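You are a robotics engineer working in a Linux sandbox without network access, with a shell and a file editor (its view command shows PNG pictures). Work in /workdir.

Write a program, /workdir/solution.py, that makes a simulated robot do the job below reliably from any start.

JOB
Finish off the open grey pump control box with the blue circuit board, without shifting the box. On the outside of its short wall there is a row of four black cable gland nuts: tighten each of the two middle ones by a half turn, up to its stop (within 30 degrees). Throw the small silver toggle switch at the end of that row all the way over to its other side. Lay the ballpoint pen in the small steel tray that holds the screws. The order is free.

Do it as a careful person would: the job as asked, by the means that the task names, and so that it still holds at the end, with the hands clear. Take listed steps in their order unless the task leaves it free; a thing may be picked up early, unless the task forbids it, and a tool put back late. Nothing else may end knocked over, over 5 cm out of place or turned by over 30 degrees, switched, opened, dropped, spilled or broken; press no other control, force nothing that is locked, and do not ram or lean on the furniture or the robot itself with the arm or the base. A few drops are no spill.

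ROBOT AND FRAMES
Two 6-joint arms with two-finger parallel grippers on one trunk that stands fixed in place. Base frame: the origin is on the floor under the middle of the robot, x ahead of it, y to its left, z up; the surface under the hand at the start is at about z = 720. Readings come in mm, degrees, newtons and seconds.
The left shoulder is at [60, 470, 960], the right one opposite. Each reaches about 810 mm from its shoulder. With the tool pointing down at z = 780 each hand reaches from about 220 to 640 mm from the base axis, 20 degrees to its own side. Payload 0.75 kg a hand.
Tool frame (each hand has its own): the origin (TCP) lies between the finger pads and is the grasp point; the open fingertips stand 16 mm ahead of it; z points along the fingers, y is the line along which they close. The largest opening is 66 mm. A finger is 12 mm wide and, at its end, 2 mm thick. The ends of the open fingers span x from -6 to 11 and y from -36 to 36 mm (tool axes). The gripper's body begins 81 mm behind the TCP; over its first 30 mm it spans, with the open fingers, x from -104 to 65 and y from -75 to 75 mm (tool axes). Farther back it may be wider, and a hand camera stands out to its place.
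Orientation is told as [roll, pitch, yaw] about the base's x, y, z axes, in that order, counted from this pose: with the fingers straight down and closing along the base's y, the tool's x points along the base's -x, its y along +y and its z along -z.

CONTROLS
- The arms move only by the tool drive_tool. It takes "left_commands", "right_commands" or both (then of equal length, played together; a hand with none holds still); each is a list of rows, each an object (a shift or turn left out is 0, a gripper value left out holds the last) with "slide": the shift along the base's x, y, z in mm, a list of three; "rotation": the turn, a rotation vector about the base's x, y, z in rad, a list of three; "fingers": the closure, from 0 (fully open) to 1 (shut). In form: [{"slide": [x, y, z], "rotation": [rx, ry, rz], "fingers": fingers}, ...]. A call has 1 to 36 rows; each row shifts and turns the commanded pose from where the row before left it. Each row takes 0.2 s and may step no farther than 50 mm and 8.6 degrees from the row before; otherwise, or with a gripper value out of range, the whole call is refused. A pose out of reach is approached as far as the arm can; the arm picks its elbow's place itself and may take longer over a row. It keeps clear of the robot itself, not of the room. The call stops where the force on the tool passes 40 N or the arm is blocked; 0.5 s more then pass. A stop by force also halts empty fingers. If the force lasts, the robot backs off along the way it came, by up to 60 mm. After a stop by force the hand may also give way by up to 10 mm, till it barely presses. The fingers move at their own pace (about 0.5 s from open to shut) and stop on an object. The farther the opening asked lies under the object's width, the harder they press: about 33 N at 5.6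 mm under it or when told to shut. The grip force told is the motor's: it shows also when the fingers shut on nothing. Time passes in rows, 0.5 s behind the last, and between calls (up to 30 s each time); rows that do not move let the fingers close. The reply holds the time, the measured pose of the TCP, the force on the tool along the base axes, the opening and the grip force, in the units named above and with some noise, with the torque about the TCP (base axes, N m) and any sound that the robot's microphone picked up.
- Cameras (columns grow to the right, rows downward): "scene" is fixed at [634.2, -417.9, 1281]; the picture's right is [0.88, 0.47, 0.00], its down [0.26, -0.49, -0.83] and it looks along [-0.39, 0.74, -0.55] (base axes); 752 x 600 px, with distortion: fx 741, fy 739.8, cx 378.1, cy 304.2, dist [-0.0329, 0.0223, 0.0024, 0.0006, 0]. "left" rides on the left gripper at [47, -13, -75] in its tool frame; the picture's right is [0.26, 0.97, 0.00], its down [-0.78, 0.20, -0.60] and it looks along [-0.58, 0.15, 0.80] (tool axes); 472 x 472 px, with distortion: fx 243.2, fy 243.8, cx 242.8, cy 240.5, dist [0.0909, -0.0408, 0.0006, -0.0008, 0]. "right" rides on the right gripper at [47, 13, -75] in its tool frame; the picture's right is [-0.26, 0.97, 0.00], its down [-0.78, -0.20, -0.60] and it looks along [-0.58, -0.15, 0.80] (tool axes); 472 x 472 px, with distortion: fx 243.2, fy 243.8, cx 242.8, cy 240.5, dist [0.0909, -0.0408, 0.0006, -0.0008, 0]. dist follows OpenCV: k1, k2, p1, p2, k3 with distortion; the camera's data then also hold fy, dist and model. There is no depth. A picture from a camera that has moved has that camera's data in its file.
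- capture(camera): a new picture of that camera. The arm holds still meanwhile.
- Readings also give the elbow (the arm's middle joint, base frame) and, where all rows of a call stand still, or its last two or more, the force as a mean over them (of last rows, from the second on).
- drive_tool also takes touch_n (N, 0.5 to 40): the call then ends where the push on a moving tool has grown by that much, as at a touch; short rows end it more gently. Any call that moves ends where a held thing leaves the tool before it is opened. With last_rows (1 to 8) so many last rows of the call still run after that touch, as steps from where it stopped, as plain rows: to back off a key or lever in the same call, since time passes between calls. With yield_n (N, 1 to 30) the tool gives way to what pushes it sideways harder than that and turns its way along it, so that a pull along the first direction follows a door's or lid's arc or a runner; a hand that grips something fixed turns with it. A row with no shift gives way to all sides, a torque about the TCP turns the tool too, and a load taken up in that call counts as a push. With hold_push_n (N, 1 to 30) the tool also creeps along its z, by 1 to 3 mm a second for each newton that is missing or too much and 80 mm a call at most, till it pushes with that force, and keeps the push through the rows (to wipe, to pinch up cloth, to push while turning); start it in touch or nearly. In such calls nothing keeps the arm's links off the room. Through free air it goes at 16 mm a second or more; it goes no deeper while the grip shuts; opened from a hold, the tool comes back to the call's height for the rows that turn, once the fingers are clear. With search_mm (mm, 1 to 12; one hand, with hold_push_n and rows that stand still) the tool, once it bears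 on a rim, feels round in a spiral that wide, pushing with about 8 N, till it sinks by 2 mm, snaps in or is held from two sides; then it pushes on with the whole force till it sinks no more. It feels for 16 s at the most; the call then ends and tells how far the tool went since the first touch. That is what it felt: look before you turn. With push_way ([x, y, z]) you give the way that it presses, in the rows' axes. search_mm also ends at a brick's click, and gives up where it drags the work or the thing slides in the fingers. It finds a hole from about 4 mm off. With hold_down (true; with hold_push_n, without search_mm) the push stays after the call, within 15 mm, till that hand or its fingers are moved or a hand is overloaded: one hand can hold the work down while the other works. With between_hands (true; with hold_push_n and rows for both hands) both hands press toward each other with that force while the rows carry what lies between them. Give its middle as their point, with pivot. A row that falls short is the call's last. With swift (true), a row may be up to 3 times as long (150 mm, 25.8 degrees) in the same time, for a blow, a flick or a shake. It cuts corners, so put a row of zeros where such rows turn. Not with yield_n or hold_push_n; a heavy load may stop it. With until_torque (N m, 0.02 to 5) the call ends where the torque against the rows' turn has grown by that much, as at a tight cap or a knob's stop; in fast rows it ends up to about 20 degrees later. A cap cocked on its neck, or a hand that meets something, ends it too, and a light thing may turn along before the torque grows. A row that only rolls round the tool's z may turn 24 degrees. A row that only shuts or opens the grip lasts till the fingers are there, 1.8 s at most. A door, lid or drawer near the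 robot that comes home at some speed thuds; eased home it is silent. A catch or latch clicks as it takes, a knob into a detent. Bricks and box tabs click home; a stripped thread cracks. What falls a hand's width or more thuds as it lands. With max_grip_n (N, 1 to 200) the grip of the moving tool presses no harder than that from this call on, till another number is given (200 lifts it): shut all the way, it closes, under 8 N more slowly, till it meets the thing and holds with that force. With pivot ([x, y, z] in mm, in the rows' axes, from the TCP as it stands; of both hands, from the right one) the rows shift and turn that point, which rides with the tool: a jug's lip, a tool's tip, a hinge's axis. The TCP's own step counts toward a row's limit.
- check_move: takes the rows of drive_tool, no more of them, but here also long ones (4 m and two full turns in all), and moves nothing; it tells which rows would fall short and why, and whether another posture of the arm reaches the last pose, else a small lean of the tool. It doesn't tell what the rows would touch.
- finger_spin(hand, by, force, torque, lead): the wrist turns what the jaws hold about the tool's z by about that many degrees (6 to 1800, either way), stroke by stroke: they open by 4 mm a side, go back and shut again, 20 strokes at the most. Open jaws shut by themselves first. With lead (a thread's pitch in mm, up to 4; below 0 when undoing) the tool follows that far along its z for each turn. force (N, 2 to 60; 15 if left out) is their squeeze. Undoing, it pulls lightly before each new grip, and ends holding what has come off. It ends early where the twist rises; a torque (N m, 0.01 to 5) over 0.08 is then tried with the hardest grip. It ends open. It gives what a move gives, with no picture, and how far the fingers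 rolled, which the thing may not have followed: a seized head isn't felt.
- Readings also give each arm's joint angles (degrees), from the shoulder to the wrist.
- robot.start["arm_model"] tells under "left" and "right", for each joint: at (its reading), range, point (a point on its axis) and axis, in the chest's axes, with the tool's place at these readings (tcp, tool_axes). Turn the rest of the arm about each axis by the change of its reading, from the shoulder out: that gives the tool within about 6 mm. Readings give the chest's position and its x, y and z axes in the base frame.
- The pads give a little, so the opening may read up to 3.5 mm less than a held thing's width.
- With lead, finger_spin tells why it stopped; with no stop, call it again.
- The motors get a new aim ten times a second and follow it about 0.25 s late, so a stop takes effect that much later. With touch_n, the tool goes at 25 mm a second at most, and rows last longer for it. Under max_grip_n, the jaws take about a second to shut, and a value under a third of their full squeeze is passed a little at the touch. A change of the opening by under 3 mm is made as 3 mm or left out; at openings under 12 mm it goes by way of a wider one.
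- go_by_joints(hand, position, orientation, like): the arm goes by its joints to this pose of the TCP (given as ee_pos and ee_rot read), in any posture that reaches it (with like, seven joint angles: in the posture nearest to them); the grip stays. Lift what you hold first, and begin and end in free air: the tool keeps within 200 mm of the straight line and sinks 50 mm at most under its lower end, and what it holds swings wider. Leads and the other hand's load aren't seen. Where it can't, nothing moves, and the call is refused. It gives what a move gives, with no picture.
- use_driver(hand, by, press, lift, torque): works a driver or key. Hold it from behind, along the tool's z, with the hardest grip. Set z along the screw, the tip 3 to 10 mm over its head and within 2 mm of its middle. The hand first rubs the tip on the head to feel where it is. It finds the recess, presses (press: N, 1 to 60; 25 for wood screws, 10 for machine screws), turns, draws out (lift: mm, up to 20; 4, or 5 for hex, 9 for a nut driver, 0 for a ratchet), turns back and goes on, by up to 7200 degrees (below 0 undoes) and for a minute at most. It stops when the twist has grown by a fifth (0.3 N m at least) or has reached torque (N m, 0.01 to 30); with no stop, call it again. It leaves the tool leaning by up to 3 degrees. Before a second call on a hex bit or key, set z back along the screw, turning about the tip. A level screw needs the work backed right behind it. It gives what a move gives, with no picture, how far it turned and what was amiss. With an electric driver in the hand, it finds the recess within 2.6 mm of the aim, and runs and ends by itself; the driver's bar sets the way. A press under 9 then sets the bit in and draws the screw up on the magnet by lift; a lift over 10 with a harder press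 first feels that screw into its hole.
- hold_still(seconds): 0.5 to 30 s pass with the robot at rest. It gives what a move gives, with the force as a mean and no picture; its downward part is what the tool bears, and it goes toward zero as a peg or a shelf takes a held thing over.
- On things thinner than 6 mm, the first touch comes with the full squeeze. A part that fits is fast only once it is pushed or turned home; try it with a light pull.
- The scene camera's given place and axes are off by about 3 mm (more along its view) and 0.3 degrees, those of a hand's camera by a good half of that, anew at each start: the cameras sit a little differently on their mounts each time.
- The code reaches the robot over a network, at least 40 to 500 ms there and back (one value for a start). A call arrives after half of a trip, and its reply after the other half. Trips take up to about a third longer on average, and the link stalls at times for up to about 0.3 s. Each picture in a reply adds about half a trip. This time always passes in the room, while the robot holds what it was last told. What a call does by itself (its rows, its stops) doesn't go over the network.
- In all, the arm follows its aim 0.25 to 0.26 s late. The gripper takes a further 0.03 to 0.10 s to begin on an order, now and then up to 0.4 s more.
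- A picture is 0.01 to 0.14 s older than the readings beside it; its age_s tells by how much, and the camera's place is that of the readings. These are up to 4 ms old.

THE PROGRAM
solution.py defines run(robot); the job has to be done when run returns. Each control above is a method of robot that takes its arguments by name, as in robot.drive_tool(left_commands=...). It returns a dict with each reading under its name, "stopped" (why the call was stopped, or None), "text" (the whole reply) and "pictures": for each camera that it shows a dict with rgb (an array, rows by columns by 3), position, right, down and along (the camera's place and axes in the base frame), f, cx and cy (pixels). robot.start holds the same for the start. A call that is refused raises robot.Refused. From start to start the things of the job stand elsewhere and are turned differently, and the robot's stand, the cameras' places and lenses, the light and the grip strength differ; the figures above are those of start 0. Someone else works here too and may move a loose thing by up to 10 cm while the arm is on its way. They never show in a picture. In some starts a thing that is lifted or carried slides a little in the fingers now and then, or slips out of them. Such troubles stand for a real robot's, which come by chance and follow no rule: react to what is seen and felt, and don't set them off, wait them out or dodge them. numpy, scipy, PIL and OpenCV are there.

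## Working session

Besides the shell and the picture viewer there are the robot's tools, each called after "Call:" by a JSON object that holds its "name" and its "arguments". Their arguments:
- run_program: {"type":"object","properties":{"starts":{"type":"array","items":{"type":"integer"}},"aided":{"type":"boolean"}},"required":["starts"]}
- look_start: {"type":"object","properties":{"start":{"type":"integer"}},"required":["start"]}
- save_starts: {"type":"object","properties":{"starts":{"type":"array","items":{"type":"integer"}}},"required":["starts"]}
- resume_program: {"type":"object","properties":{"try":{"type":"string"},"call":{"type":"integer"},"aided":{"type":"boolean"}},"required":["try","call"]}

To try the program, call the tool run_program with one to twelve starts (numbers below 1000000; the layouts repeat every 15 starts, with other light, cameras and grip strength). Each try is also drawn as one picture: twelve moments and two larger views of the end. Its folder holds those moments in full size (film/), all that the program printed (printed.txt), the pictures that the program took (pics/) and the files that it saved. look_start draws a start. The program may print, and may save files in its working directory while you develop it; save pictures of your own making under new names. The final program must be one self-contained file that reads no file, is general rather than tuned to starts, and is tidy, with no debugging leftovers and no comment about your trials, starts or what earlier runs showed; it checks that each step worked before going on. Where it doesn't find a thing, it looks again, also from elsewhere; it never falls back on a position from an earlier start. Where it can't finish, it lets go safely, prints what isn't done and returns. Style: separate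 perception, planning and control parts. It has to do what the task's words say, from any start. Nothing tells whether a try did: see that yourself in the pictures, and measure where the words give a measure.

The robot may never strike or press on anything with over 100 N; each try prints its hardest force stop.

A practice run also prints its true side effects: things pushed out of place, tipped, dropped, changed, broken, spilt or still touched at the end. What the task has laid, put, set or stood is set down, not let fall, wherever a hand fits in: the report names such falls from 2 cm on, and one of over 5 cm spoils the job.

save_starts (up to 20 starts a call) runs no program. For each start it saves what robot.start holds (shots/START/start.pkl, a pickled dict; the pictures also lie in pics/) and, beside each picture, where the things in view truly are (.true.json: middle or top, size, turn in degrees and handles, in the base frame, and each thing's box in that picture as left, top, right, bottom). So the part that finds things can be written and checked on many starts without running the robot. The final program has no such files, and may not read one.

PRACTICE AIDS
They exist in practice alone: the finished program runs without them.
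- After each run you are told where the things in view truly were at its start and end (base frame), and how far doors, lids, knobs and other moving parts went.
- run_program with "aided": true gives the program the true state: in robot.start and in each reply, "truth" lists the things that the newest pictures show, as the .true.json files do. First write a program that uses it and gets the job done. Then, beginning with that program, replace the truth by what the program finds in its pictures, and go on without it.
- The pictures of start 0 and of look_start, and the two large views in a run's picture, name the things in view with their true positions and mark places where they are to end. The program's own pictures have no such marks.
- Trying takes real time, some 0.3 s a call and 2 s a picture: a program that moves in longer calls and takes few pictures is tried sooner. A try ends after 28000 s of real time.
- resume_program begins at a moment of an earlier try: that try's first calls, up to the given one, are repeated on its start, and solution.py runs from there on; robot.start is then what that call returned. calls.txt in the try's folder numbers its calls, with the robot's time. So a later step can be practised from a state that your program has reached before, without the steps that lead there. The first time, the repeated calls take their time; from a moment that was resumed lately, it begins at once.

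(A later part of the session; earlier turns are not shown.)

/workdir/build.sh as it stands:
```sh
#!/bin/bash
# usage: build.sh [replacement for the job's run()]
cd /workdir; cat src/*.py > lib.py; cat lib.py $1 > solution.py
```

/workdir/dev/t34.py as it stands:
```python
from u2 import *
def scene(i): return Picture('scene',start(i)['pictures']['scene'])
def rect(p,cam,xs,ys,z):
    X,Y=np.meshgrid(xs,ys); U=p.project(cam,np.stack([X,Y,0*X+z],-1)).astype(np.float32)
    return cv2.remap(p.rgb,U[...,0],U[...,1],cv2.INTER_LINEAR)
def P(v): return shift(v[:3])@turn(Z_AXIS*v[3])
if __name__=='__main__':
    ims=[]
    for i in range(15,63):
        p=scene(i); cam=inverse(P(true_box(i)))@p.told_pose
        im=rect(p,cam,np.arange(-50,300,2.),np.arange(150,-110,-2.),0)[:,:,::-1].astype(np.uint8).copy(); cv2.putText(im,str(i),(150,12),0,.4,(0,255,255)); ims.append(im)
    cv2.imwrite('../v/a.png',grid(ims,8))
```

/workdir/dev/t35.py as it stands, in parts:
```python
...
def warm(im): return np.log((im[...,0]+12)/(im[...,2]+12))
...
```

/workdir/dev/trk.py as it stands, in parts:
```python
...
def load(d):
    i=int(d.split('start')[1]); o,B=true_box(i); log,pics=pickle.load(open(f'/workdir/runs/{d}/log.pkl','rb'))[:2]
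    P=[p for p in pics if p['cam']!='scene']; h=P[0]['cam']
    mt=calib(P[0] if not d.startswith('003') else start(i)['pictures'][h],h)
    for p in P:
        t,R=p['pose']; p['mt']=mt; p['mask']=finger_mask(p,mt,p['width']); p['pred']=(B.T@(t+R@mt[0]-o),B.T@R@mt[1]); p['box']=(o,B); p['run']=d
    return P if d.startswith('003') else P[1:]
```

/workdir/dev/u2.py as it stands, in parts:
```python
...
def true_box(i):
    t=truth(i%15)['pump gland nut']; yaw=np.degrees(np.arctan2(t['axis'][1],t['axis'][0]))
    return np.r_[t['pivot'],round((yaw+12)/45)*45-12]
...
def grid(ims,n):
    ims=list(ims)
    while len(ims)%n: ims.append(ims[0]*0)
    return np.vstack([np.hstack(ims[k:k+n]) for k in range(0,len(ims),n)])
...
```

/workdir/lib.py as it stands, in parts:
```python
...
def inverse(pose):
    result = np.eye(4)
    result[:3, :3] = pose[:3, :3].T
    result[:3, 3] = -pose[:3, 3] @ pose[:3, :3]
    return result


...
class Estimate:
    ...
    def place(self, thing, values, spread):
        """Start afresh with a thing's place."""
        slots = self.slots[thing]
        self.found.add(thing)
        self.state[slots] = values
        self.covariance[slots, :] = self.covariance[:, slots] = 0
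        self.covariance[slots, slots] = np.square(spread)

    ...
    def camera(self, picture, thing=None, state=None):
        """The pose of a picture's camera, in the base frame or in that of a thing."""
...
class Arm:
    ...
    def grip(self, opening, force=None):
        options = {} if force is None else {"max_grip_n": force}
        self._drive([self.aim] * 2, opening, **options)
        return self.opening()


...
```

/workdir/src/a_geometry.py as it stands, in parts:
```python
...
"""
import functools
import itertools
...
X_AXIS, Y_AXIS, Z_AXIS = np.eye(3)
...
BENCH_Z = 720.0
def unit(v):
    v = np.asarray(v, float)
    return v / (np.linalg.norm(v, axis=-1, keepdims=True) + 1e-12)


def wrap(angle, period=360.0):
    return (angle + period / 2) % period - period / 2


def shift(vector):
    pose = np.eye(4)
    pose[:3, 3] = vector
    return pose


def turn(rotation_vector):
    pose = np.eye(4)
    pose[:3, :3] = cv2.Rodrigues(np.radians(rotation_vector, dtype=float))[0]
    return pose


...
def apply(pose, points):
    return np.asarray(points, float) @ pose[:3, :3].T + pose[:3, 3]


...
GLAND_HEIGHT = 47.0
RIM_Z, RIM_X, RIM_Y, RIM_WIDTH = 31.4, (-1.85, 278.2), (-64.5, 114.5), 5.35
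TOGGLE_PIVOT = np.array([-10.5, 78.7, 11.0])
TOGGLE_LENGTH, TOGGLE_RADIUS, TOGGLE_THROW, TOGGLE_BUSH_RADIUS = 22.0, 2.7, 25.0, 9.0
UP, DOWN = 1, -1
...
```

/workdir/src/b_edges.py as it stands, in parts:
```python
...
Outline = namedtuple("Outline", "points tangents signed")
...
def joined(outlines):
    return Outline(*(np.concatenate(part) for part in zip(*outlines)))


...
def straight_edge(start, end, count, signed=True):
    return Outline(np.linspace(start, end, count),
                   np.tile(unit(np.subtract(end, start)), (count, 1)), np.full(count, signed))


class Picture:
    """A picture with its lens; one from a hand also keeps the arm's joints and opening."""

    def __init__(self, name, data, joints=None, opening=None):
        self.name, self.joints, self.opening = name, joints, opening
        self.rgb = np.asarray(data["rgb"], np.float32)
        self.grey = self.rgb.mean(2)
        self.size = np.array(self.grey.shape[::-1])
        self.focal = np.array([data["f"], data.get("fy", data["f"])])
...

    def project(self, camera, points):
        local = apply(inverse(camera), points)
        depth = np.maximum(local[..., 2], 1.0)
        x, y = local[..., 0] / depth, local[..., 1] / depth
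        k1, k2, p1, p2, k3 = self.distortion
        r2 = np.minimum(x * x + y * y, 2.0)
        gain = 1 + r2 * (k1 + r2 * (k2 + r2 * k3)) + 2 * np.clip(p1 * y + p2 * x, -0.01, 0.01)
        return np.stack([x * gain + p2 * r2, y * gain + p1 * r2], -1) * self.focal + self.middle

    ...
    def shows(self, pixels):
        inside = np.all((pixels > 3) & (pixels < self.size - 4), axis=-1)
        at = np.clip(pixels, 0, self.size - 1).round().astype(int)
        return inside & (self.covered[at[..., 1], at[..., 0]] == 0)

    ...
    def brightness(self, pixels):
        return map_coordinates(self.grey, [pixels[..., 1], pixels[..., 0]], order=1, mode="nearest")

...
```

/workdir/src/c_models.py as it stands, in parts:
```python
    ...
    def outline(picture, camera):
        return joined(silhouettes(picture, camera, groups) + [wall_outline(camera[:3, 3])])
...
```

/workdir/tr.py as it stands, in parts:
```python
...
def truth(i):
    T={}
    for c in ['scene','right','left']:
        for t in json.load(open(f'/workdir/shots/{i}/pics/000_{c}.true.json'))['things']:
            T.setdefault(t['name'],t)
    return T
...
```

View /workdir/v/a.png

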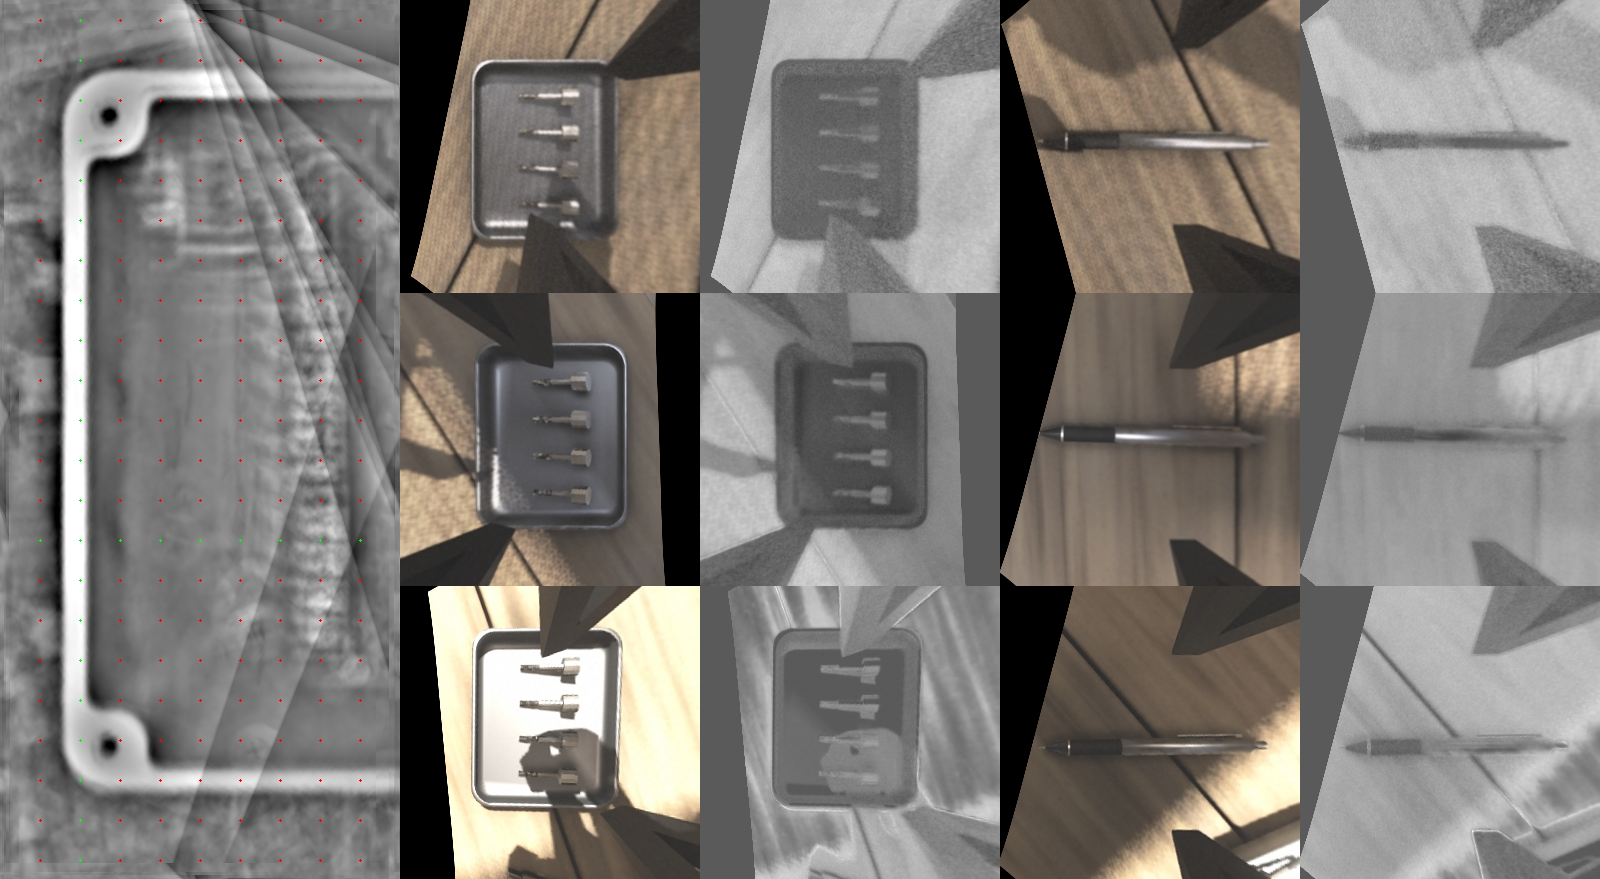

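```bash
cd /workdir && python3 - <<'E'
s=open('src/a_geometry.py').read()
s=s.replace("RIM_Z, RIM_X, RIM_Y, RIM_WIDTH = 31.4, (-1.85, 278.2), (-64.5, 114.5), 5.35\n","RIM_Z, RIM_X, RIM_Y, RIM_WIDTH = 31.4, (-1.85, 278.2), (-64.5, 114.5), 5.35\nBOSS_RADIUS, BOSS_HOLE_RADIUS = 11.0, 2.3\n")
s+='''

# The tray.  Origin: in the middle of its rim; y along its long sides.
TRAY_HALF_SIZE, TRAY_CORNER_RADIUS, TRAY_HEIGHT, TRAY_SHEET = np.array([45.0, 55.0]), 13.0, 16.0, 1.5

# The pen.  Origin: in the middle of its axis; x from the point to the button.
PEN_RADIUS = 5.0
PEN_PROFILE = np.array([(-69, 0.8), (-55, 4.3), (-45, 5.0), (-21, 4.8), (30, 4.8), (55, 4.0),
                        (61, 2.4), (69, 2.2)])
PEN_GRIP_END = -21.0   # where the black grip meets the silver barrel

HEIGHTS = {"box": BENCH_Z + GLAND_HEIGHT, "tray": BENCH_Z + TRAY_HEIGHT, "pen": BENCH_Z + PEN_RADIUS}
'''
open('src/a_geometry.py','w').write(s)
s=open('src/b_edges.py').read()
s=s.replace('''class Picture:''','''def arc(centre, radius, first, last, count):
    """A level, round edge between two angles."""
    angles = np.radians(np.linspace(first, last, count))
    spokes = np.c_[np.cos(angles), np.sin(angles), np.zeros(count)]
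    return Outline(centre + radius * spokes, np.sign(last - first) * np.cross(Z_AXIS, spokes),
                   np.ones(count, bool))


class Picture:''')
s=s.replace('''    def project(self, camera, points):''','''    def by_warmth(self, brightness_share):
        """The same picture with a grey in which wood is light and steel is dark, in sun or shade."""
        result = copy.copy(self)
        warmth = (self.rgb[..., 0] + 12) / (self.rgb[..., 2] + 12)
        result.grey = 100 * warmth ** 2 * ((self.rgb.mean(2) + 12) / 100) ** brightness_share
        return result

    def project(self, camera, points):''')
s+='''

BENCH_CELL = 2.0
BENCH_GRID = np.stack(np.meshgrid(np.arange(120, 900, BENCH_CELL), np.arange(-560, 560, BENCH_CELL),
                                  indexing="ij"), axis=-1)


def search_bench(picture, camera, outline, height, yaws, count):
    """Slide and turn a flat outline over the bench; score, x, y and yaw of the best few places."""
    pixels = picture.project(camera, np.insert(BENCH_GRID, 2, height + outline.points[:, 2].mean(), -1))
    slopes = np.gradient(cv2.GaussianBlur(np.log(picture.brightness(pixels) + 10), (0, 0), 0.8))
    usable = cv2.erode(picture.shows(pixels).astype(np.float32), np.ones((5, 5)))
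    slopes = [slope * usable / (np.hypot(*slopes) + 0.05) for slope in slopes]
    reach = int(np.hypot(*outline.points.T[:2]).max() / BENCH_CELL) + 2

    scores, turns = np.zeros(usable.shape, np.float32), np.zeros(usable.shape)
    for yaw in yaws:
        pose = turn(Z_AXIS * yaw)
        cells = (apply(pose, outline.points)[:, :2] / BENCH_CELL).round().astype(int) + reach
        stencil = np.zeros((2 * reach + 1, 2 * reach + 1, 2), np.float32)
        np.add.at(stencil, tuple(cells.T), apply(pose, np.cross(Z_AXIS, outline.tangents))[:, :2])
        votes = sum(cv2.filter2D(slope, -1, stencil[..., k] / len(cells), borderType=cv2.BORDER_CONSTANT)
                    for k, slope in enumerate(slopes))
        turns[votes > scores] = yaw
        scores = np.maximum(scores, votes)

    places = []
    for _ in range(count):
        cell = np.unravel_index(scores.argmax(), scores.shape)
        places.append((scores[cell], *BENCH_GRID[cell], turns[cell]))
        scores[np.linalg.norm(BENCH_GRID - BENCH_GRID[cell], axis=-1) < 40] = 0
    return places
'''
open('src/b_edges.py','w').write(s)
s=open('src/a_geometry.py').read()
s=s.replace("import functools","import copy\nimport functools")
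open('src/a_geometry.py','w').write(s)
E
cat > src/d_things.py <<'E'


# ======================================================================================
# Perception: things on the bench
# ======================================================================================

def rim_outline():
    """The bright rim of the box round its gland end, with the bosses in the corners."""
    edges = []
    for side, y in zip((-1, 1), RIM_Y):
        boss = np.array([RIM_X[0] + BOSS_RADIUS, y - side * BOSS_RADIUS, RIM_Z])
        facing = side * 135
        edges += [arc(boss, BOSS_RADIUS - 0.5, facing - 45, facing + 45, 8),
                  arc(boss, BOSS_RADIUS - 1, facing + 125, facing + 235, 12),
                  arc(boss, BOSS_HOLE_RADIUS, 360, 30, 12)]
        for inset, sense in ((0, -side), (RIM_WIDTH, side)):
            ends = [[x, y - side * inset, RIM_Z] for x in (boss[0] + BOSS_RADIUS, 110)]
            edges.append(straight_edge(*ends[::sense], 18))
    for inset, sense in ((0, -1), (RIM_WIDTH, 1)):
        ends = [[RIM_X[0] + inset, y, RIM_Z] for y in np.add(RIM_Y, [2 * BOSS_RADIUS, -2 * BOSS_RADIUS])]
        edges.append(straight_edge(*ends[::sense], 30))
    return joined(edges)


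def tray_outline(_picture=None, _camera=None):
    """The rim of the tray, which is colder in colour than the wood round it."""
    corners = [arc(np.r_[(TRAY_HALF_SIZE - TRAY_CORNER_RADIUS) * signs, 0], TRAY_CORNER_RADIUS,
                   90 - 90 * k, -90 * k, 9)
               for k, signs in enumerate(((1, 1), (1, -1), (-1, -1), (-1, 1)))]
    return joined(corners + [straight_edge(one.points[-1], other.points[0], 24)
                             for one, other in zip(corners, corners[1:] + corners[:1])])


def pen_outline(_picture=None, camera=shift(500 * Z_AXIS)):
    """The pen's dark flanks as seen from the camera, its two ends, and the end of its grip."""
    towards = unit(camera[:3, 3] * [0, 1, 1])
    left = np.cross(towards, X_AXIS)
    edges = []
    for side in (-1, 1):
        flank = [x * X_AXIS + side * radius * left for x, radius in PEN_PROFILE[::side]]
        edges += [straight_edge(a + 0.1 * (b - a), b - 0.1 * (b - a), int(np.linalg.norm(b - a) / 2.5) + 1)
                  for a, b in zip(flank, flank[1:])]
    for middle, half, count in ((PEN_GRIP_END * X_AXIS + PEN_RADIUS * towards, 2.5, 6),
                                (PEN_PROFILE[-1, 0] * X_AXIS, 1.2, 4), (PEN_PROFILE[0, 0] * X_AXIS, -0.4, 2)):
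        edges.append(straight_edge(middle + half * left, middle - half * left, count))
    return joined(edges)
E
./build.sh ""; cd dev; cat > t36.py <<'E'
from t34 import *
import time
from multiprocessing import Pool
cv2.setNumThreads(1)
what=sys.argv[1]; share=float(sys.argv[2]) if len(sys.argv)>2 else 0
def tru(i,what):
    if what=='box': return true_box(i)[[0,1,3]],360
    t=truth(i%15)[{'pen':'ballpoint pen','tray':'screw tray'}[what]]; return np.r_[t['centre'][:2],t['yaw']],180
def f(i):
    p=scene(i); T,per=tru(i,what)
    if what=='box': c=search_bench(p,p.told_pose,rim_outline(),HEIGHTS[what],np.arange(-91,92,2.5),5)
    if what=='tray': c=search_bench(p.by_warmth(share),p.told_pose,tray_outline(),HEIGHTS[what],np.arange(0,180,4),5)
    if what=='pen': c=search_bench(p.by_warmth(share),p.told_pose,pen_outline(),HEIGHTS[what],np.arange(0,360,3),5)
    c=np.array(c); ok=(np.hypot(*(c[:,1:3]-T[:2]).T)<25)&(abs(wrap(c[:,3]-T[2],per))<10)
    far=np.hypot(*(c[:,1:3]-T[:2]).T)>70
    return i,(int(np.argmax(ok)) if ok.any() else -1),c[ok,0].max() if ok.any() else 0,c[far,0].max(),*(c[np.argmax(ok),1:3]-T[:2]),wrap(c[np.argmax(ok),3]-T[2],360 if what!='tray' else 180)
if __name__=='__main__':
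    t=time.time(); R=np.array(Pool(2).map(f,range(75))); print(what,share,'time',round((time.time()-t)/37,1))
    print('true',np.percentile(R[:,2],[0,5,25,50,100]),'false',np.percentile(R[:,3],[0,50,75,95,100]),'err',np.percentile(abs(R[R[:,1]>=0,4:]),[50,95,100],axis=0).T.ravel())
    print(*['%d:r%d %.2f/%.2f'%tuple(r[:4]) for r in R if r[2]<1.25*r[3]],sep='; ')
E
python3 t36.py box; python3 t36.py tray 0; python3 t36.py pen 0; python3 t36.py pen 0.4
```

```text
box 0 time 2.0
true [0.25 0.4  0.53 0.58 0.77] false [0.27 0.38 0.43 0.5  0.52] err [ 2.   7.3 14.   3.   7.6  9.   1.   1.5  1.5]
16:r0 0.47/0.45; 35:r0 0.41/0.40; 38:r0 0.44/0.43; 39:r2 0.32/0.46; 47:r4 0.25/0.28; 48:r0 0.63/0.51; 51:r0 0.42/0.38; 57:r0 0.59/0.49; 64:r0 0.53/0.45; 74:r0 0.58/0.49
tray 0.0 time 1.4
true [0.33 0.51 0.6  0.63 0.71] false [0.28 0.35 0.39 0.45 0.46] err [ 3.  8. 12.  2.  8. 10.  1.  2.  3.]
34:r0 0.54/0.45; 56:r2 0.33/0.39
pen 0.0 time 4.0
true [0.  0.  0.  0.  0.6] false [0.44 0.57 0.72 0.79 0.81] err [  4.   10.4  14.    3.    8.4  11.    2.  179.  180. ]
0:r-1 0.00/0.76; 1:r-1 0.00/0.55; 2:r-1 0.00/0.79; 3:r-1 0.00/0.63; 4:r3 0.58/0.76; 5:r-1 0.00/0.44; 6:r4 0.53/0.56; 7:r-1 0.00/0.57; 8:r-1 0.00/0.74; 9:r-1 0.00/0.54; 10:r4 0.50/0.54; 11:r2 0.57/0.58; 12:r4 0.55/0.59; 13:r0 0.58/0.50; 14:r-1 0.00/0.79; 15:r0 0.59/0.51; 16:r-1 0.00/0.72; 17:r3 0.52/0.55; 18:r-1 0.00/0.58; 19:r-1 0.00/0.73; 20:r-1 0.00/0.53; 21:r4 0.51/0.55; 22:r-1 0.00/0.77; 23:r0 0.59/0.53; 24:r-1 0.00/0.51; 25:r0 0.59/0.55; 26:r-1 0.00/0.56; 27:r-1 0.00/0.61; 28:r0 0.54/0.53; 29:r2 0.58/0.74; 30:r2 0.55/0.75; 31:r0 0.56/0.56; 32:r-1 0.00/0.79; 33:r1 0.50/0.51; 34:r-1 0.00/0.73; 35:r-1 0.00/0.73; 36:r0 0.54/0.53; 37:r2 0.54/0.57; 38:r0 0.51/0.48; 39:r4 0.44/0.49; 40:r-1 0.00/0.63; 41:r-1 0.00/0.75; 42:r-1 0.00/0.57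; 43:r-1 0.00/0.52; 44:r1 0.45/0.49; 45:r-1 0.00/0.79; 46:r-1 0.00/0.56; 47:r-1 0.00/0.56; 48:r-1 0.00/0.54; 49:r-1 0.00/0.72; 50:r-1 0.00/0.54; 51:r0 0.52/0.49; 52:r-1 0.00/0.81; 53:r0 0.54/0.46; 54:r4 0.55/0.57; 55:r-1 0.00/0.57; 56:r-1 0.00/0.49; 57:r-1 0.00/0.55; 58:r-1 0.00/0.78; 59:r0 0.59/0.57; 60:r1 0.60/0.63; 61:r0 0.60/0.55; 62:r4 0.53/0.55; 63:r-1 0.00/0.70; 64:r-1 0.00/0.70; 65:r-1 0.00/0.77; 66:r3 0.47/0.54; 67:r0 0.57/0.54; 68:r3 0.52/0.55; 69:r-1 0.00/0.69; 70:r-1 0.00/0.76; 71:r1 0.55/0.64; 72:r2 0.51/0.58; 73:r-1 0.00/0.68; 74:r-1 0.00/0.61
pen 0.4 time 4.0
true [0.   0.   0.   0.   0.63] false [0.56 0.67 0.74 0.79 0.82] err [  6.    11.45  12.     1.5    4.45   5.     2.   179.   179.  ]
0:r-1 0.00/0.77; 1:r-1 0.00/0.64; 2:r-1 0.00/0.79; 3:r-1 0.00/0.68; 4:r-1 0.00/0.77; 5:r-1 0.00/0.59; 6:r-1 0.00/0.68; 7:r-1 0.00/0.70; 8:r-1 0.00/0.75; 9:r-1 0.00/0.70; 10:r-1 0.00/0.66; 11:r-1 0.00/0.67; 12:r-1 0.00/0.70; 13:r1 0.63/0.67; 14:r-1 0.00/0.80; 15:r-1 0.00/0.61; 16:r-1 0.00/0.74; 17:r4 0.58/0.69; 18:r-1 0.00/0.63; 19:r-1 0.00/0.74; 20:r-1 0.00/0.63; 21:r-1 0.00/0.57; 22:r-1 0.00/0.77; 23:r0 0.61/0.61; 24:r-1 0.00/0.61; 25:r3 0.61/0.65; 26:r-1 0.00/0.67; 27:r-1 0.00/0.70; 28:r-1 0.00/0.62; 29:r4 0.62/0.75; 30:r-1 0.00/0.78; 31:r-1 0.00/0.68; 32:r-1 0.00/0.80; 33:r-1 0.00/0.64; 34:r-1 0.00/0.75; 35:r-1 0.00/0.74; 36:r-1 0.00/0.66; 37:r-1 0.00/0.67; 38:r3 0.49/0.63; 39:r-1 0.00/0.62; 40:r-1 0.00/0.56; 41:r-1 0.00/0.76; 42:r-1 0.00/0.61; 43:r-1 0.00/0.63; 44:r-1 0.00/0.57; 45:r-1 0.00/0.79; 46:r-1 0.00/0.60; 47:r-1 0.00/0.67; 48:r-1 0.00/0.67; 49:r-1 0.00/0.72; 50:r-1 0.00/0.66; 51:r1 0.59/0.60; 52:r-1 0.00/0.82; 53:r0 0.62/0.56; 54:r-1 0.00/0.68; 55:r-1 0.00/0.67; 56:r2 0.54/0.58; 57:r-1 0.00/0.66; 58:r-1 0.00/0.78; 59:r-1 0.00/0.66; 60:r-1 0.00/0.67; 61:r-1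 0.00/0.65; 62:r-1 0.00/0.56; 63:r-1 0.00/0.75; 64:r4 0.51/0.71; 65:r-1 0.00/0.77; 66:r3 0.61/0.67; 67:r-1 0.00/0.63; 68:r-1 0.00/0.68; 69:r-1 0.00/0.70; 70:r-1 0.00/0.77; 71:r4 0.56/0.67; 72:r-1 0.00/0.62; 73:r-1 0.00/0.67; 74:r-1 0.00/0.69
```

```bash
cd /workdir && cat >> src/d_things.py <<'E'


def lone_pen_outline():
    """The pen's outline, with votes against leads and seams, which run on past its ends."""
    return joined([pen_outline()] + [straight_edge([x + 15 * side, 4 * side, 0], [x - 15 * side, 4 * side, 0], 15)
                                     for x in (-86, 86) for side in (-1, 1)])
E
./build.sh ""; cd dev; sed -i 's/p.told_pose,pen_outline()/p.told_pose,lone_pen_outline()/; s/np.arange(0,360,3),5/np.arange(0,180,3),8/' t36.py
cat >> t36.py <<'E'
E
python3 - <<'E'
s=open('t36.py').read()
s=s.replace("    far=np","    pickle.dump(c,open(f'/tmp/c_{what}_{share}_{i}.pkl','wb'))\n    far=np")
s=s.replace("if r[2]<1.25*r[3]]","if r[2]<1.1*r[3]]")
open('t36.py','w').write(s)
E
python3 t36.py pen 0; python3 t36.py pen 0.3 | cut -c1-700
cat > t37.py <<'E'
from t34 import *
ims=[]
for i in range(0,75,2):
    p=scene(i); t=truth(i%15)['ballpoint pen']; c=pickle.load(open(f'/tmp/c_pen_0.0_{i}.pkl','rb')); far=np.hypot(*(c[:,1:3]-t['centre'][:2]).T)>70
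    for v in (np.r_[t['centre'],t['yaw']],np.r_[c[far][0,1:3],725,c[far][0,3]]):
        im=rect(p,inverse(P(v))@p.told_pose,np.arange(-100,100,1.),np.arange(30,-30,-1.),0)[:,:,::-1].astype(np.uint8).copy(); cv2.putText(im,str(i),(2,10),0,.35,(0,255,255)); ims.append(im)
cv2.imwrite('../v/a.png',grid(ims,6))
E
python3 t37.py
```

```text
pen 0.0 time 1.9
true [0.   0.   0.14 0.34 0.42] false [0.32 0.41 0.46 0.5  0.53] err [  5.   10.5  13.    3.   11.   16.   91.  179.  180. ]
0:r7 0.36/0.47; 1:r7 0.31/0.39; 2:r-1 0.00/0.47; 3:r7 0.32/0.39; 4:r4 0.38/0.48; 5:r-1 0.00/0.33; 6:r3 0.37/0.42; 7:r3 0.39/0.42; 8:r-1 0.00/0.50; 9:r5 0.32/0.36; 10:r4 0.34/0.39; 11:r3 0.37/0.44; 12:r5 0.36/0.42; 13:r0 0.38/0.38; 14:r-1 0.00/0.43; 15:r0 0.40/0.37; 16:r-1 0.00/0.45; 17:r3 0.35/0.42; 18:r-1 0.00/0.34; 19:r5 0.34/0.49; 20:r6 0.30/0.35; 21:r0 0.35/0.33; 22:r-1 0.00/0.50; 24:r-1 0.00/0.34; 25:r0 0.41/0.40; 26:r6 0.35/0.39; 27:r4 0.36/0.46; 28:r4 0.36/0.37; 29:r1 0.41/0.51; 30:r5 0.38/0.44; 31:r2 0.39/0.42; 32:r7 0.36/0.46; 33:r1 0.35/0.36; 34:r6 0.34/0.47; 35:r7 0.39/0.46; 36:r1 0.37/0.38; 37:r1 0.37/0.39; 38:r0 0.35/0.35; 39:r7 0.30/0.33; 40:r-1 0.00/0.41; 41:r-1 0.00/0.53; 42:r4 0.32/0.37; 43:r6 0.30/0.37; 44:r6 0.29/0.36; 45:r4 0.37/0.49; 46:r5 0.33/0.41; 47:r-1 0.00/0.38; 48:r-1 0.00/0.41; 49:r6 0.33/0.48; 50:r5 0.32/0.41; 51:r0 0.35/0.33; 52:r6 0.35/0.51; 54:r3 0.36/0.41; 55:r-1 0.00/0.38; 56:r6 0.30/0.41; 57:r-1 0.00/0.35; 58:r-1 0.00/0.47; 59:r2 0.39/0.41; 60:r1 0.42/0.42; 61:r1 0.40/0.41; 62:r0 0.34/0.33; 63:r-1 0.00/0.49; 64:r4 0.37/0.46; 65:r-1 0.00/0.48; 66:r2 0.32/0.33; 67:r0 0.39/0.38; 68:r3 0.35/0.40; 69:r7 0.39/0.49; 70:r-1 0.00/0.51; 71:r4 0.37/0.44; 72:r3 0.34/0.37; 73:r-1 0.00/0.47; 74:r4 0.31/0.40
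pen 0.3 time 1.7
true [0.   0.   0.   0.   0.45] false [0.35 0.46 0.48 0.51 0.52] err [  4.   11.   12.    2.    9.    9.  178.5 179.  180. ]
0:r-1 0.00/0.46; 1:r-1 0.00/0.43; 2:r-1 0.00/0.48; 3:r7 0.30/0.46; 4:r-1 0.00/0.49; 5:r-1 0.00/0.35; 6:r5 0.37/0.48; 7:r6 0.36/0.48; 8:r-1 0.00/0.48; 9:r-1 0.00/0.47; 10:r-1 0.00/0.46; 11:r6 0.35/0.49; 12:r4 0.40/0.49; 13:r1 0.41/0.41; 14:r-1 0.00/0.50; 15:r3 0.35/0.39; 16:r-1 0.00/0.45; 17:r4 0.37/0.49; 18:r-1 0.00/0.45; 19:r-1 0.00/0.51; 20:r-1 0.00/0.42; 21:r0 0.36/0.35; 22:r-1 0.00/0.51; 23:r1 0.40/0.42; 24:r-1 0.00/0.40; 25:r2 0.42/0.45; 26:r-1 0.00/0.45; 27:r-1 0.00/0.52; 28:r5 0.34/0.42; 29:r1 0.45/0.50; 30:r-1 0.00/0.47; 31:r-1 0.00/0.49; 32:r-1 0.00/0.47; 33:r-1 0.00/0.44; 34:r-1 0.00/0.47; 35:r-1 0.00/0.46; 36:r4 0.36/0.45; 37:r7 0.37/0.47; 38:r1 0.35/0.43; 39:r-1 0.00/0.43; 40:r-1
```

View /workdir/v/a.png

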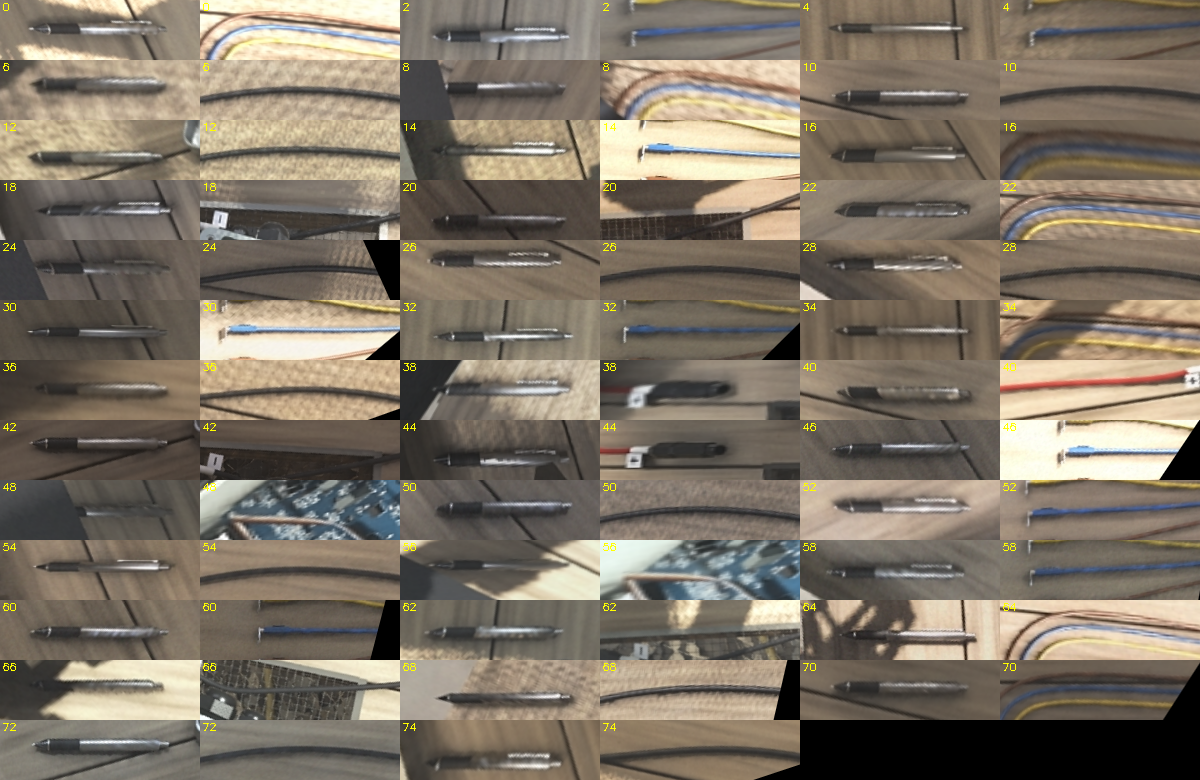

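```bash
cd /workdir && python3 - <<'E'
s=open('src/d_things.py').read()
s=s[:s.index("def lone_pen_outline")]+'''def pen_likeness(picture, camera, x, y, yaw):
    """How much a dark streak looks like the pen, alone on the wood, with its black grip.

    Gives the score with the x, y and yaw at which it is highest.
    """
    along, across = np.meshgrid(np.arange(-110.0, 111), np.arange(-19.0, 20))
    inner = np.s_[3:-3, 20:-20]
    body = np.clip(np.interp(along, *PEN_PROFILE.T, -9, -9) + 1.5 - np.abs(across), 0, 2)
    coldness = body[inner]
    darkness = (body * np.where(along < PEN_GRIP_END, 1, np.abs(across) / 8 - 0.3))[inner][7:-7]
    results = []
    for heading in (yaw, yaw + 180):
        pose = shift([x, y, HEIGHTS["pen"]]) @ turn(Z_AXIS * heading)
        pixels = picture.project(camera, apply(pose, np.stack([along, across, 0 * along], axis=-1)))
        colour, shade = (cv2.matchTemplate(-np.log(patch + 10), template.astype(np.float32), cv2.TM_CCOEFF_NORMED)
                         for patch, template in ((picture.warm.brightness(pixels), coldness),
                                                 (picture.brightness(pixels[7:-7]), darkness)))
        _, score, _, (column, row) = cv2.minMaxLoc(colour + shade)
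        L=np.log(picture.brightness(pixels)+10)[row+14:row+19]
        step=np.median(L[:,column+75:column+135].max(0))-np.median(L[:,column+38:column+66].max(0))
        results.append((score, *apply(pose, [column - 20, row - 3, 0])[:2], heading, colour[row,column], shade[row,column], step))
    return max(results)
'''
open('src/d_things.py','w').write(s)
E
./build.sh ""; cd dev; cat > t38.py <<'E'
from t34 import *
from multiprocessing import Pool
cv2.setNumThreads(1)
def f(i):
    p=scene(i); p.warm=p.by_warmth(0); t=truth(i%15)['ballpoint pen']
    fn=f'/tmp/pc{i}.pkl'
    if not os.path.exists(fn): pickle.dump(search_bench(p.warm,p.told_pose,pen_outline(),725,np.arange(0,180,3),60),open(fn,'wb'))
    c=pickle.load(open(fn,'rb')); R=np.array([(*pen_likeness(p,p.told_pose,*k[1:]),k[0],n) for n,k in enumerate(c)])
    d=np.hypot(*(R[:,1:3]-t['centre'][:2]).T); a=abs(wrap(R[:,3]-t['yaw']))
    return R,(d<20)&(a<10),d>70
if __name__=='__main__':
    D=Pool(2).map(f,range(75))
    print('missing',[i for i,(R,ok,far) in enumerate(D) if not ok.any()],'ranks',sorted(int(R[ok,-1].min()) for R,ok,far in D if ok.any())[-8:])
    T=np.array([R[ok][R[ok,0].argmax()] for R,ok,far in D if ok.any()]); print(np.percentile(T[:,4:8],[0,5,50,100],axis=0).T)
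    for name,g in (('sum',lambda R:R[:,0]),('step',lambda R:R[:,0]+np.clip(R[:,6],0,.3)*1.5),('prod',lambda R:R[:,4]*R[:,5].clip(0)**.5*np.clip(R[:,6]/.25,0,1))):
        S=np.array([(i,g(R)[ok].max() if ok.any() else 0,g(R)[far].max()) for i,(R,ok,far) in enumerate(D)])
        print(name,np.percentile(S[:,1],[5,25,50]),np.percentile(S[:,2],[50,95,100]),*['%d %.2f/%.2f;'%tuple(s) for s in S if s[1]<1.1*s[2]][:14])
E
python3 t38.py
```

```text
missing [38] ranks [17, 17, 17, 18, 18, 19, 34, 34]
[[0.27 0.38 0.79 0.9 ]
 [0.3  0.38 0.55 0.77]
 [0.28 0.49 0.91 1.39]
 [0.3  0.37 0.51 0.6 ]]
sum [0.87 1.14 1.3 ] [0.96 1.11 1.3 ] 8 0.94/0.95; 14 0.99/0.96; 17 0.88/0.95; 23 0.94/0.86; 24 0.93/0.89; 27 0.93/0.96; 29 0.96/1.11; 38 0.00/1.30; 40 1.10/1.01; 41 1.01/0.94; 48 0.74/0.93; 56 0.81/0.97; 64 1.12/1.11; 66 0.86/0.87;
step [1.32 1.59 1.75] [1.34 1.49 1.61] 14 1.44/1.34; 17 1.33/1.40; 23 1.39/1.31; 24 1.38/1.34; 27 1.38/1.41; 29 1.41/1.36; 38 0.00/1.46; 40 1.55/1.46; 41 1.46/1.39; 48 1.16/1.38; 56 1.26/1.36; 64 1.57/1.56; 66 1.31/1.32; 69 1.58/1.54;
prod [0.26 0.46 0.56] [0.3  0.38 0.48] 17 0.26/0.35; 24 0.27/0.32; 27 0.34/0.35; 38 0.00/0.36; 48 0.19/0.34; 56 0.24/0.34; 64 0.43/0.45; 66 0.26/0.27;
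```

```bash
cd /workdir/dev && cat > t39.py <<'E'
from t38 import *
ims=[]
for i in (8,14,17,23,24,27,29,38,40,41,56,64,66,69):
    p=scene(i); R,ok,far=f(i); t=truth(i%15)['ballpoint pen']
    for r in (R[ok][R[ok,0].argmax()] if ok.any() else np.r_[0,t['centre'][:2],t['yaw'],0,0,0,0],*R[far][np.argsort(-R[far,0])[:2]]):
        im=rect(p,inverse(P(np.r_[r[1:3],725,r[3]]))@p.told_pose,np.arange(-100,100,1.),np.arange(25,-25,-1.),0)
        w=cv2.cvtColor(np.clip(90+np.log((im[...,0]+12)/(im[...,2]+12))*330,0,255).astype(np.uint8),cv2.COLOR_GRAY2BGR)
        cv2.putText(w,'%d c%.2f s%.2f e%.2f'%(i,r[4],r[5],r[7]),(2,10),0,.38,(0,0,255)); ims+=[im[:,:,::-1].astype(np.uint8),w]
cv2.imwrite('../v/a.png',grid(ims,6))
E
python3 t39.py && echo ok
```

```text
ok
```

View /workdir/v/a.png

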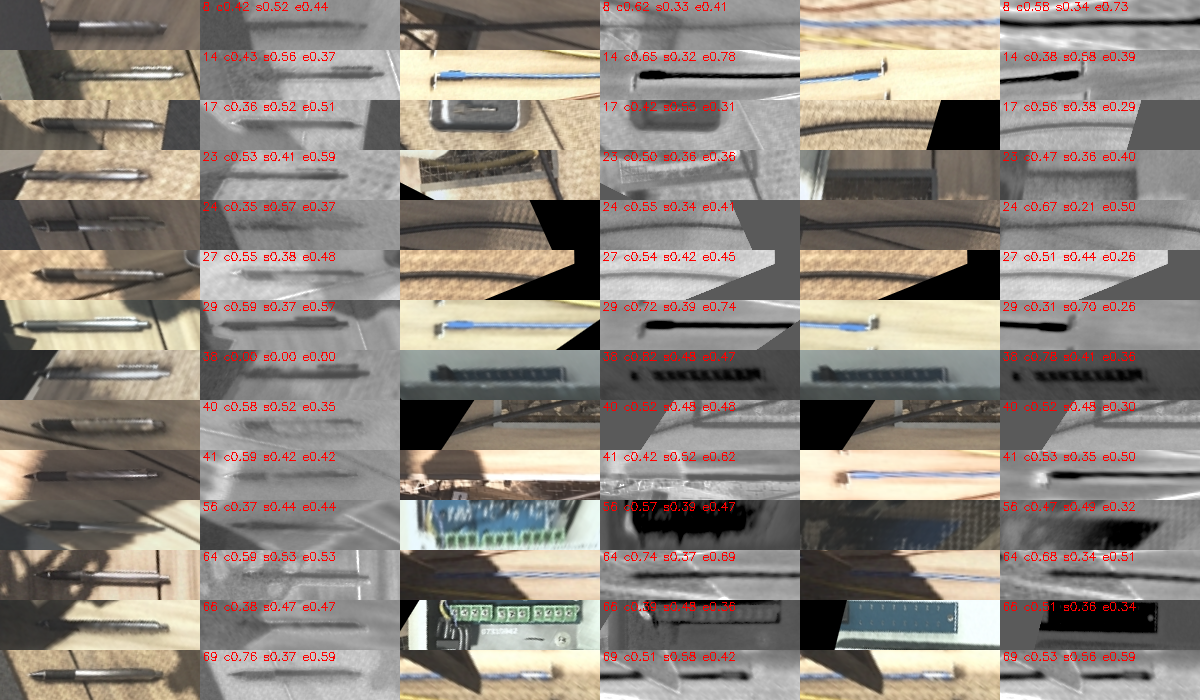

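```bash
cd /workdir && python3 - <<'E'
s=open('src/d_things.py').read()
s=s[:s.index("def pen_likeness")]+'''def pen_likeness(picture, camera, x, y, yaw):
    """How much a grey streak looks like the pen: ends on the wood, a black grip, a light barrel.

    Gives the score with the x, y and yaw near by at which it is highest.
    """
    along, across = np.meshgrid(np.arange(-110.0, 111), np.arange(-19.0, 20))
    body = np.clip(np.interp(along, *PEN_PROFILE.T, -9, -9) + 1.5 - np.abs(across), 0, 2)
    shading = body * np.where(along < PEN_GRIP_END, 1, np.abs(across) / 8 - 0.3)

    def correlation(patch, template):
        relief = np.median(patch[np.abs(across[:, 0]) > 8], axis=0) - patch
        return cv2.matchTemplate(relief, template[3:-3, 20:-20].astype(np.float32), cv2.TM_CCOEFF_NORMED)

    pose = shift([x, y, HEIGHTS["pen"]]) @ turn(Z_AXIS * yaw)
    pixels = picture.project(camera, apply(pose, np.stack([along, across, 0 * along], axis=-1)))
    patch = np.log(12 + cv2.remap(picture.rgb, pixels.astype(np.float32), None, cv2.INTER_LINEAR))
    warmth, light = patch[..., 0] - patch[..., 2], patch.mean(2)
    _, score, _, (column, row) = cv2.minMaxLoc(correlation(warmth, body) + correlation(light, shading))
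    axis = np.s_[row + 14:row + 19, column:column + 181]
    step = np.median(light[axis].max(0)[75:135]) - np.median(light[axis].max(0)[38:66])
    blueness = max(0, -0.05 - np.median(warmth[axis][:, 30:150]))
    score = (score * np.clip(0.5 + step, 0, 1) - 3 * blueness) * picture.shows(pixels[axis]).mean()
    return score, *apply(pose, [column - 20, row - 3, 0])[:2], yaw


def candidates(thing, picture, camera):
    """Likely places (score, x, y, yaw) of a thing in a picture, the best first."""
    height = HEIGHTS[thing]
    if thing == "box":
        places, least = search_bench(picture, camera, rim_outline(), height, np.arange(-90, 91, 2.5), 3), 0.3
    elif thing == "tray":
        places, least = search_bench(picture.by_warmth(0), camera, tray_outline(), height, range(0, 180, 4), 3), 0.4
    else:
        streaks = search_bench(picture.by_warmth(0), camera, pen_outline(), height, range(0, 180, 3), 60)
        places, least = [pen_likeness(picture, camera, x, y, yaw + flip)
                         for _, x, y, yaw in streaks for flip in (0, 180)], 0.85
    return sorted((place for place in places if place[0] > least), reverse=True)[:3]
'''
open('src/d_things.py','w').write(s)
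E
./build.sh ""; cd dev; cat > t38.py <<'E'
from t34 import *
from multiprocessing import Pool
cv2.setNumThreads(1)
def f(i):
    p=scene(i); t=truth(i%15)['ballpoint pen']
    c=pickle.load(open(f'/tmp/pc{i}.pkl','rb')); R=np.array([pen_likeness(p,p.told_pose,k[1],k[2],k[3]+fl) for k in c for fl in (0,180)])
    d=np.hypot(*(R[:,1:3]-t['centre'][:2]).T); a=abs(wrap(R[:,3]-t['yaw']))
    return R,(d<20)&(a<10),(d>30)|(a>20)
if __name__=='__main__':
    D=Pool(2).map(f,range(75))
    S=np.array([(i,R[ok,0].max() if ok.any() else 0,R[far,0].max()) for i,(R,ok,far) in enumerate(D)])
    print(np.percentile(S[:,1],[5,25,50]),np.percentile(S[:,2],[50,95,100]),*['%d %.2f/%.2f;'%tuple(s) for s in S if s[1]<1.15*s[2]][:14])
E
python3 t38.py
```

```text
[1.08 1.27 1.35] [0.83 1.03 1.17] 13 1.20/1.07; 48 0.61/1.03; 69 1.34/1.17;
```

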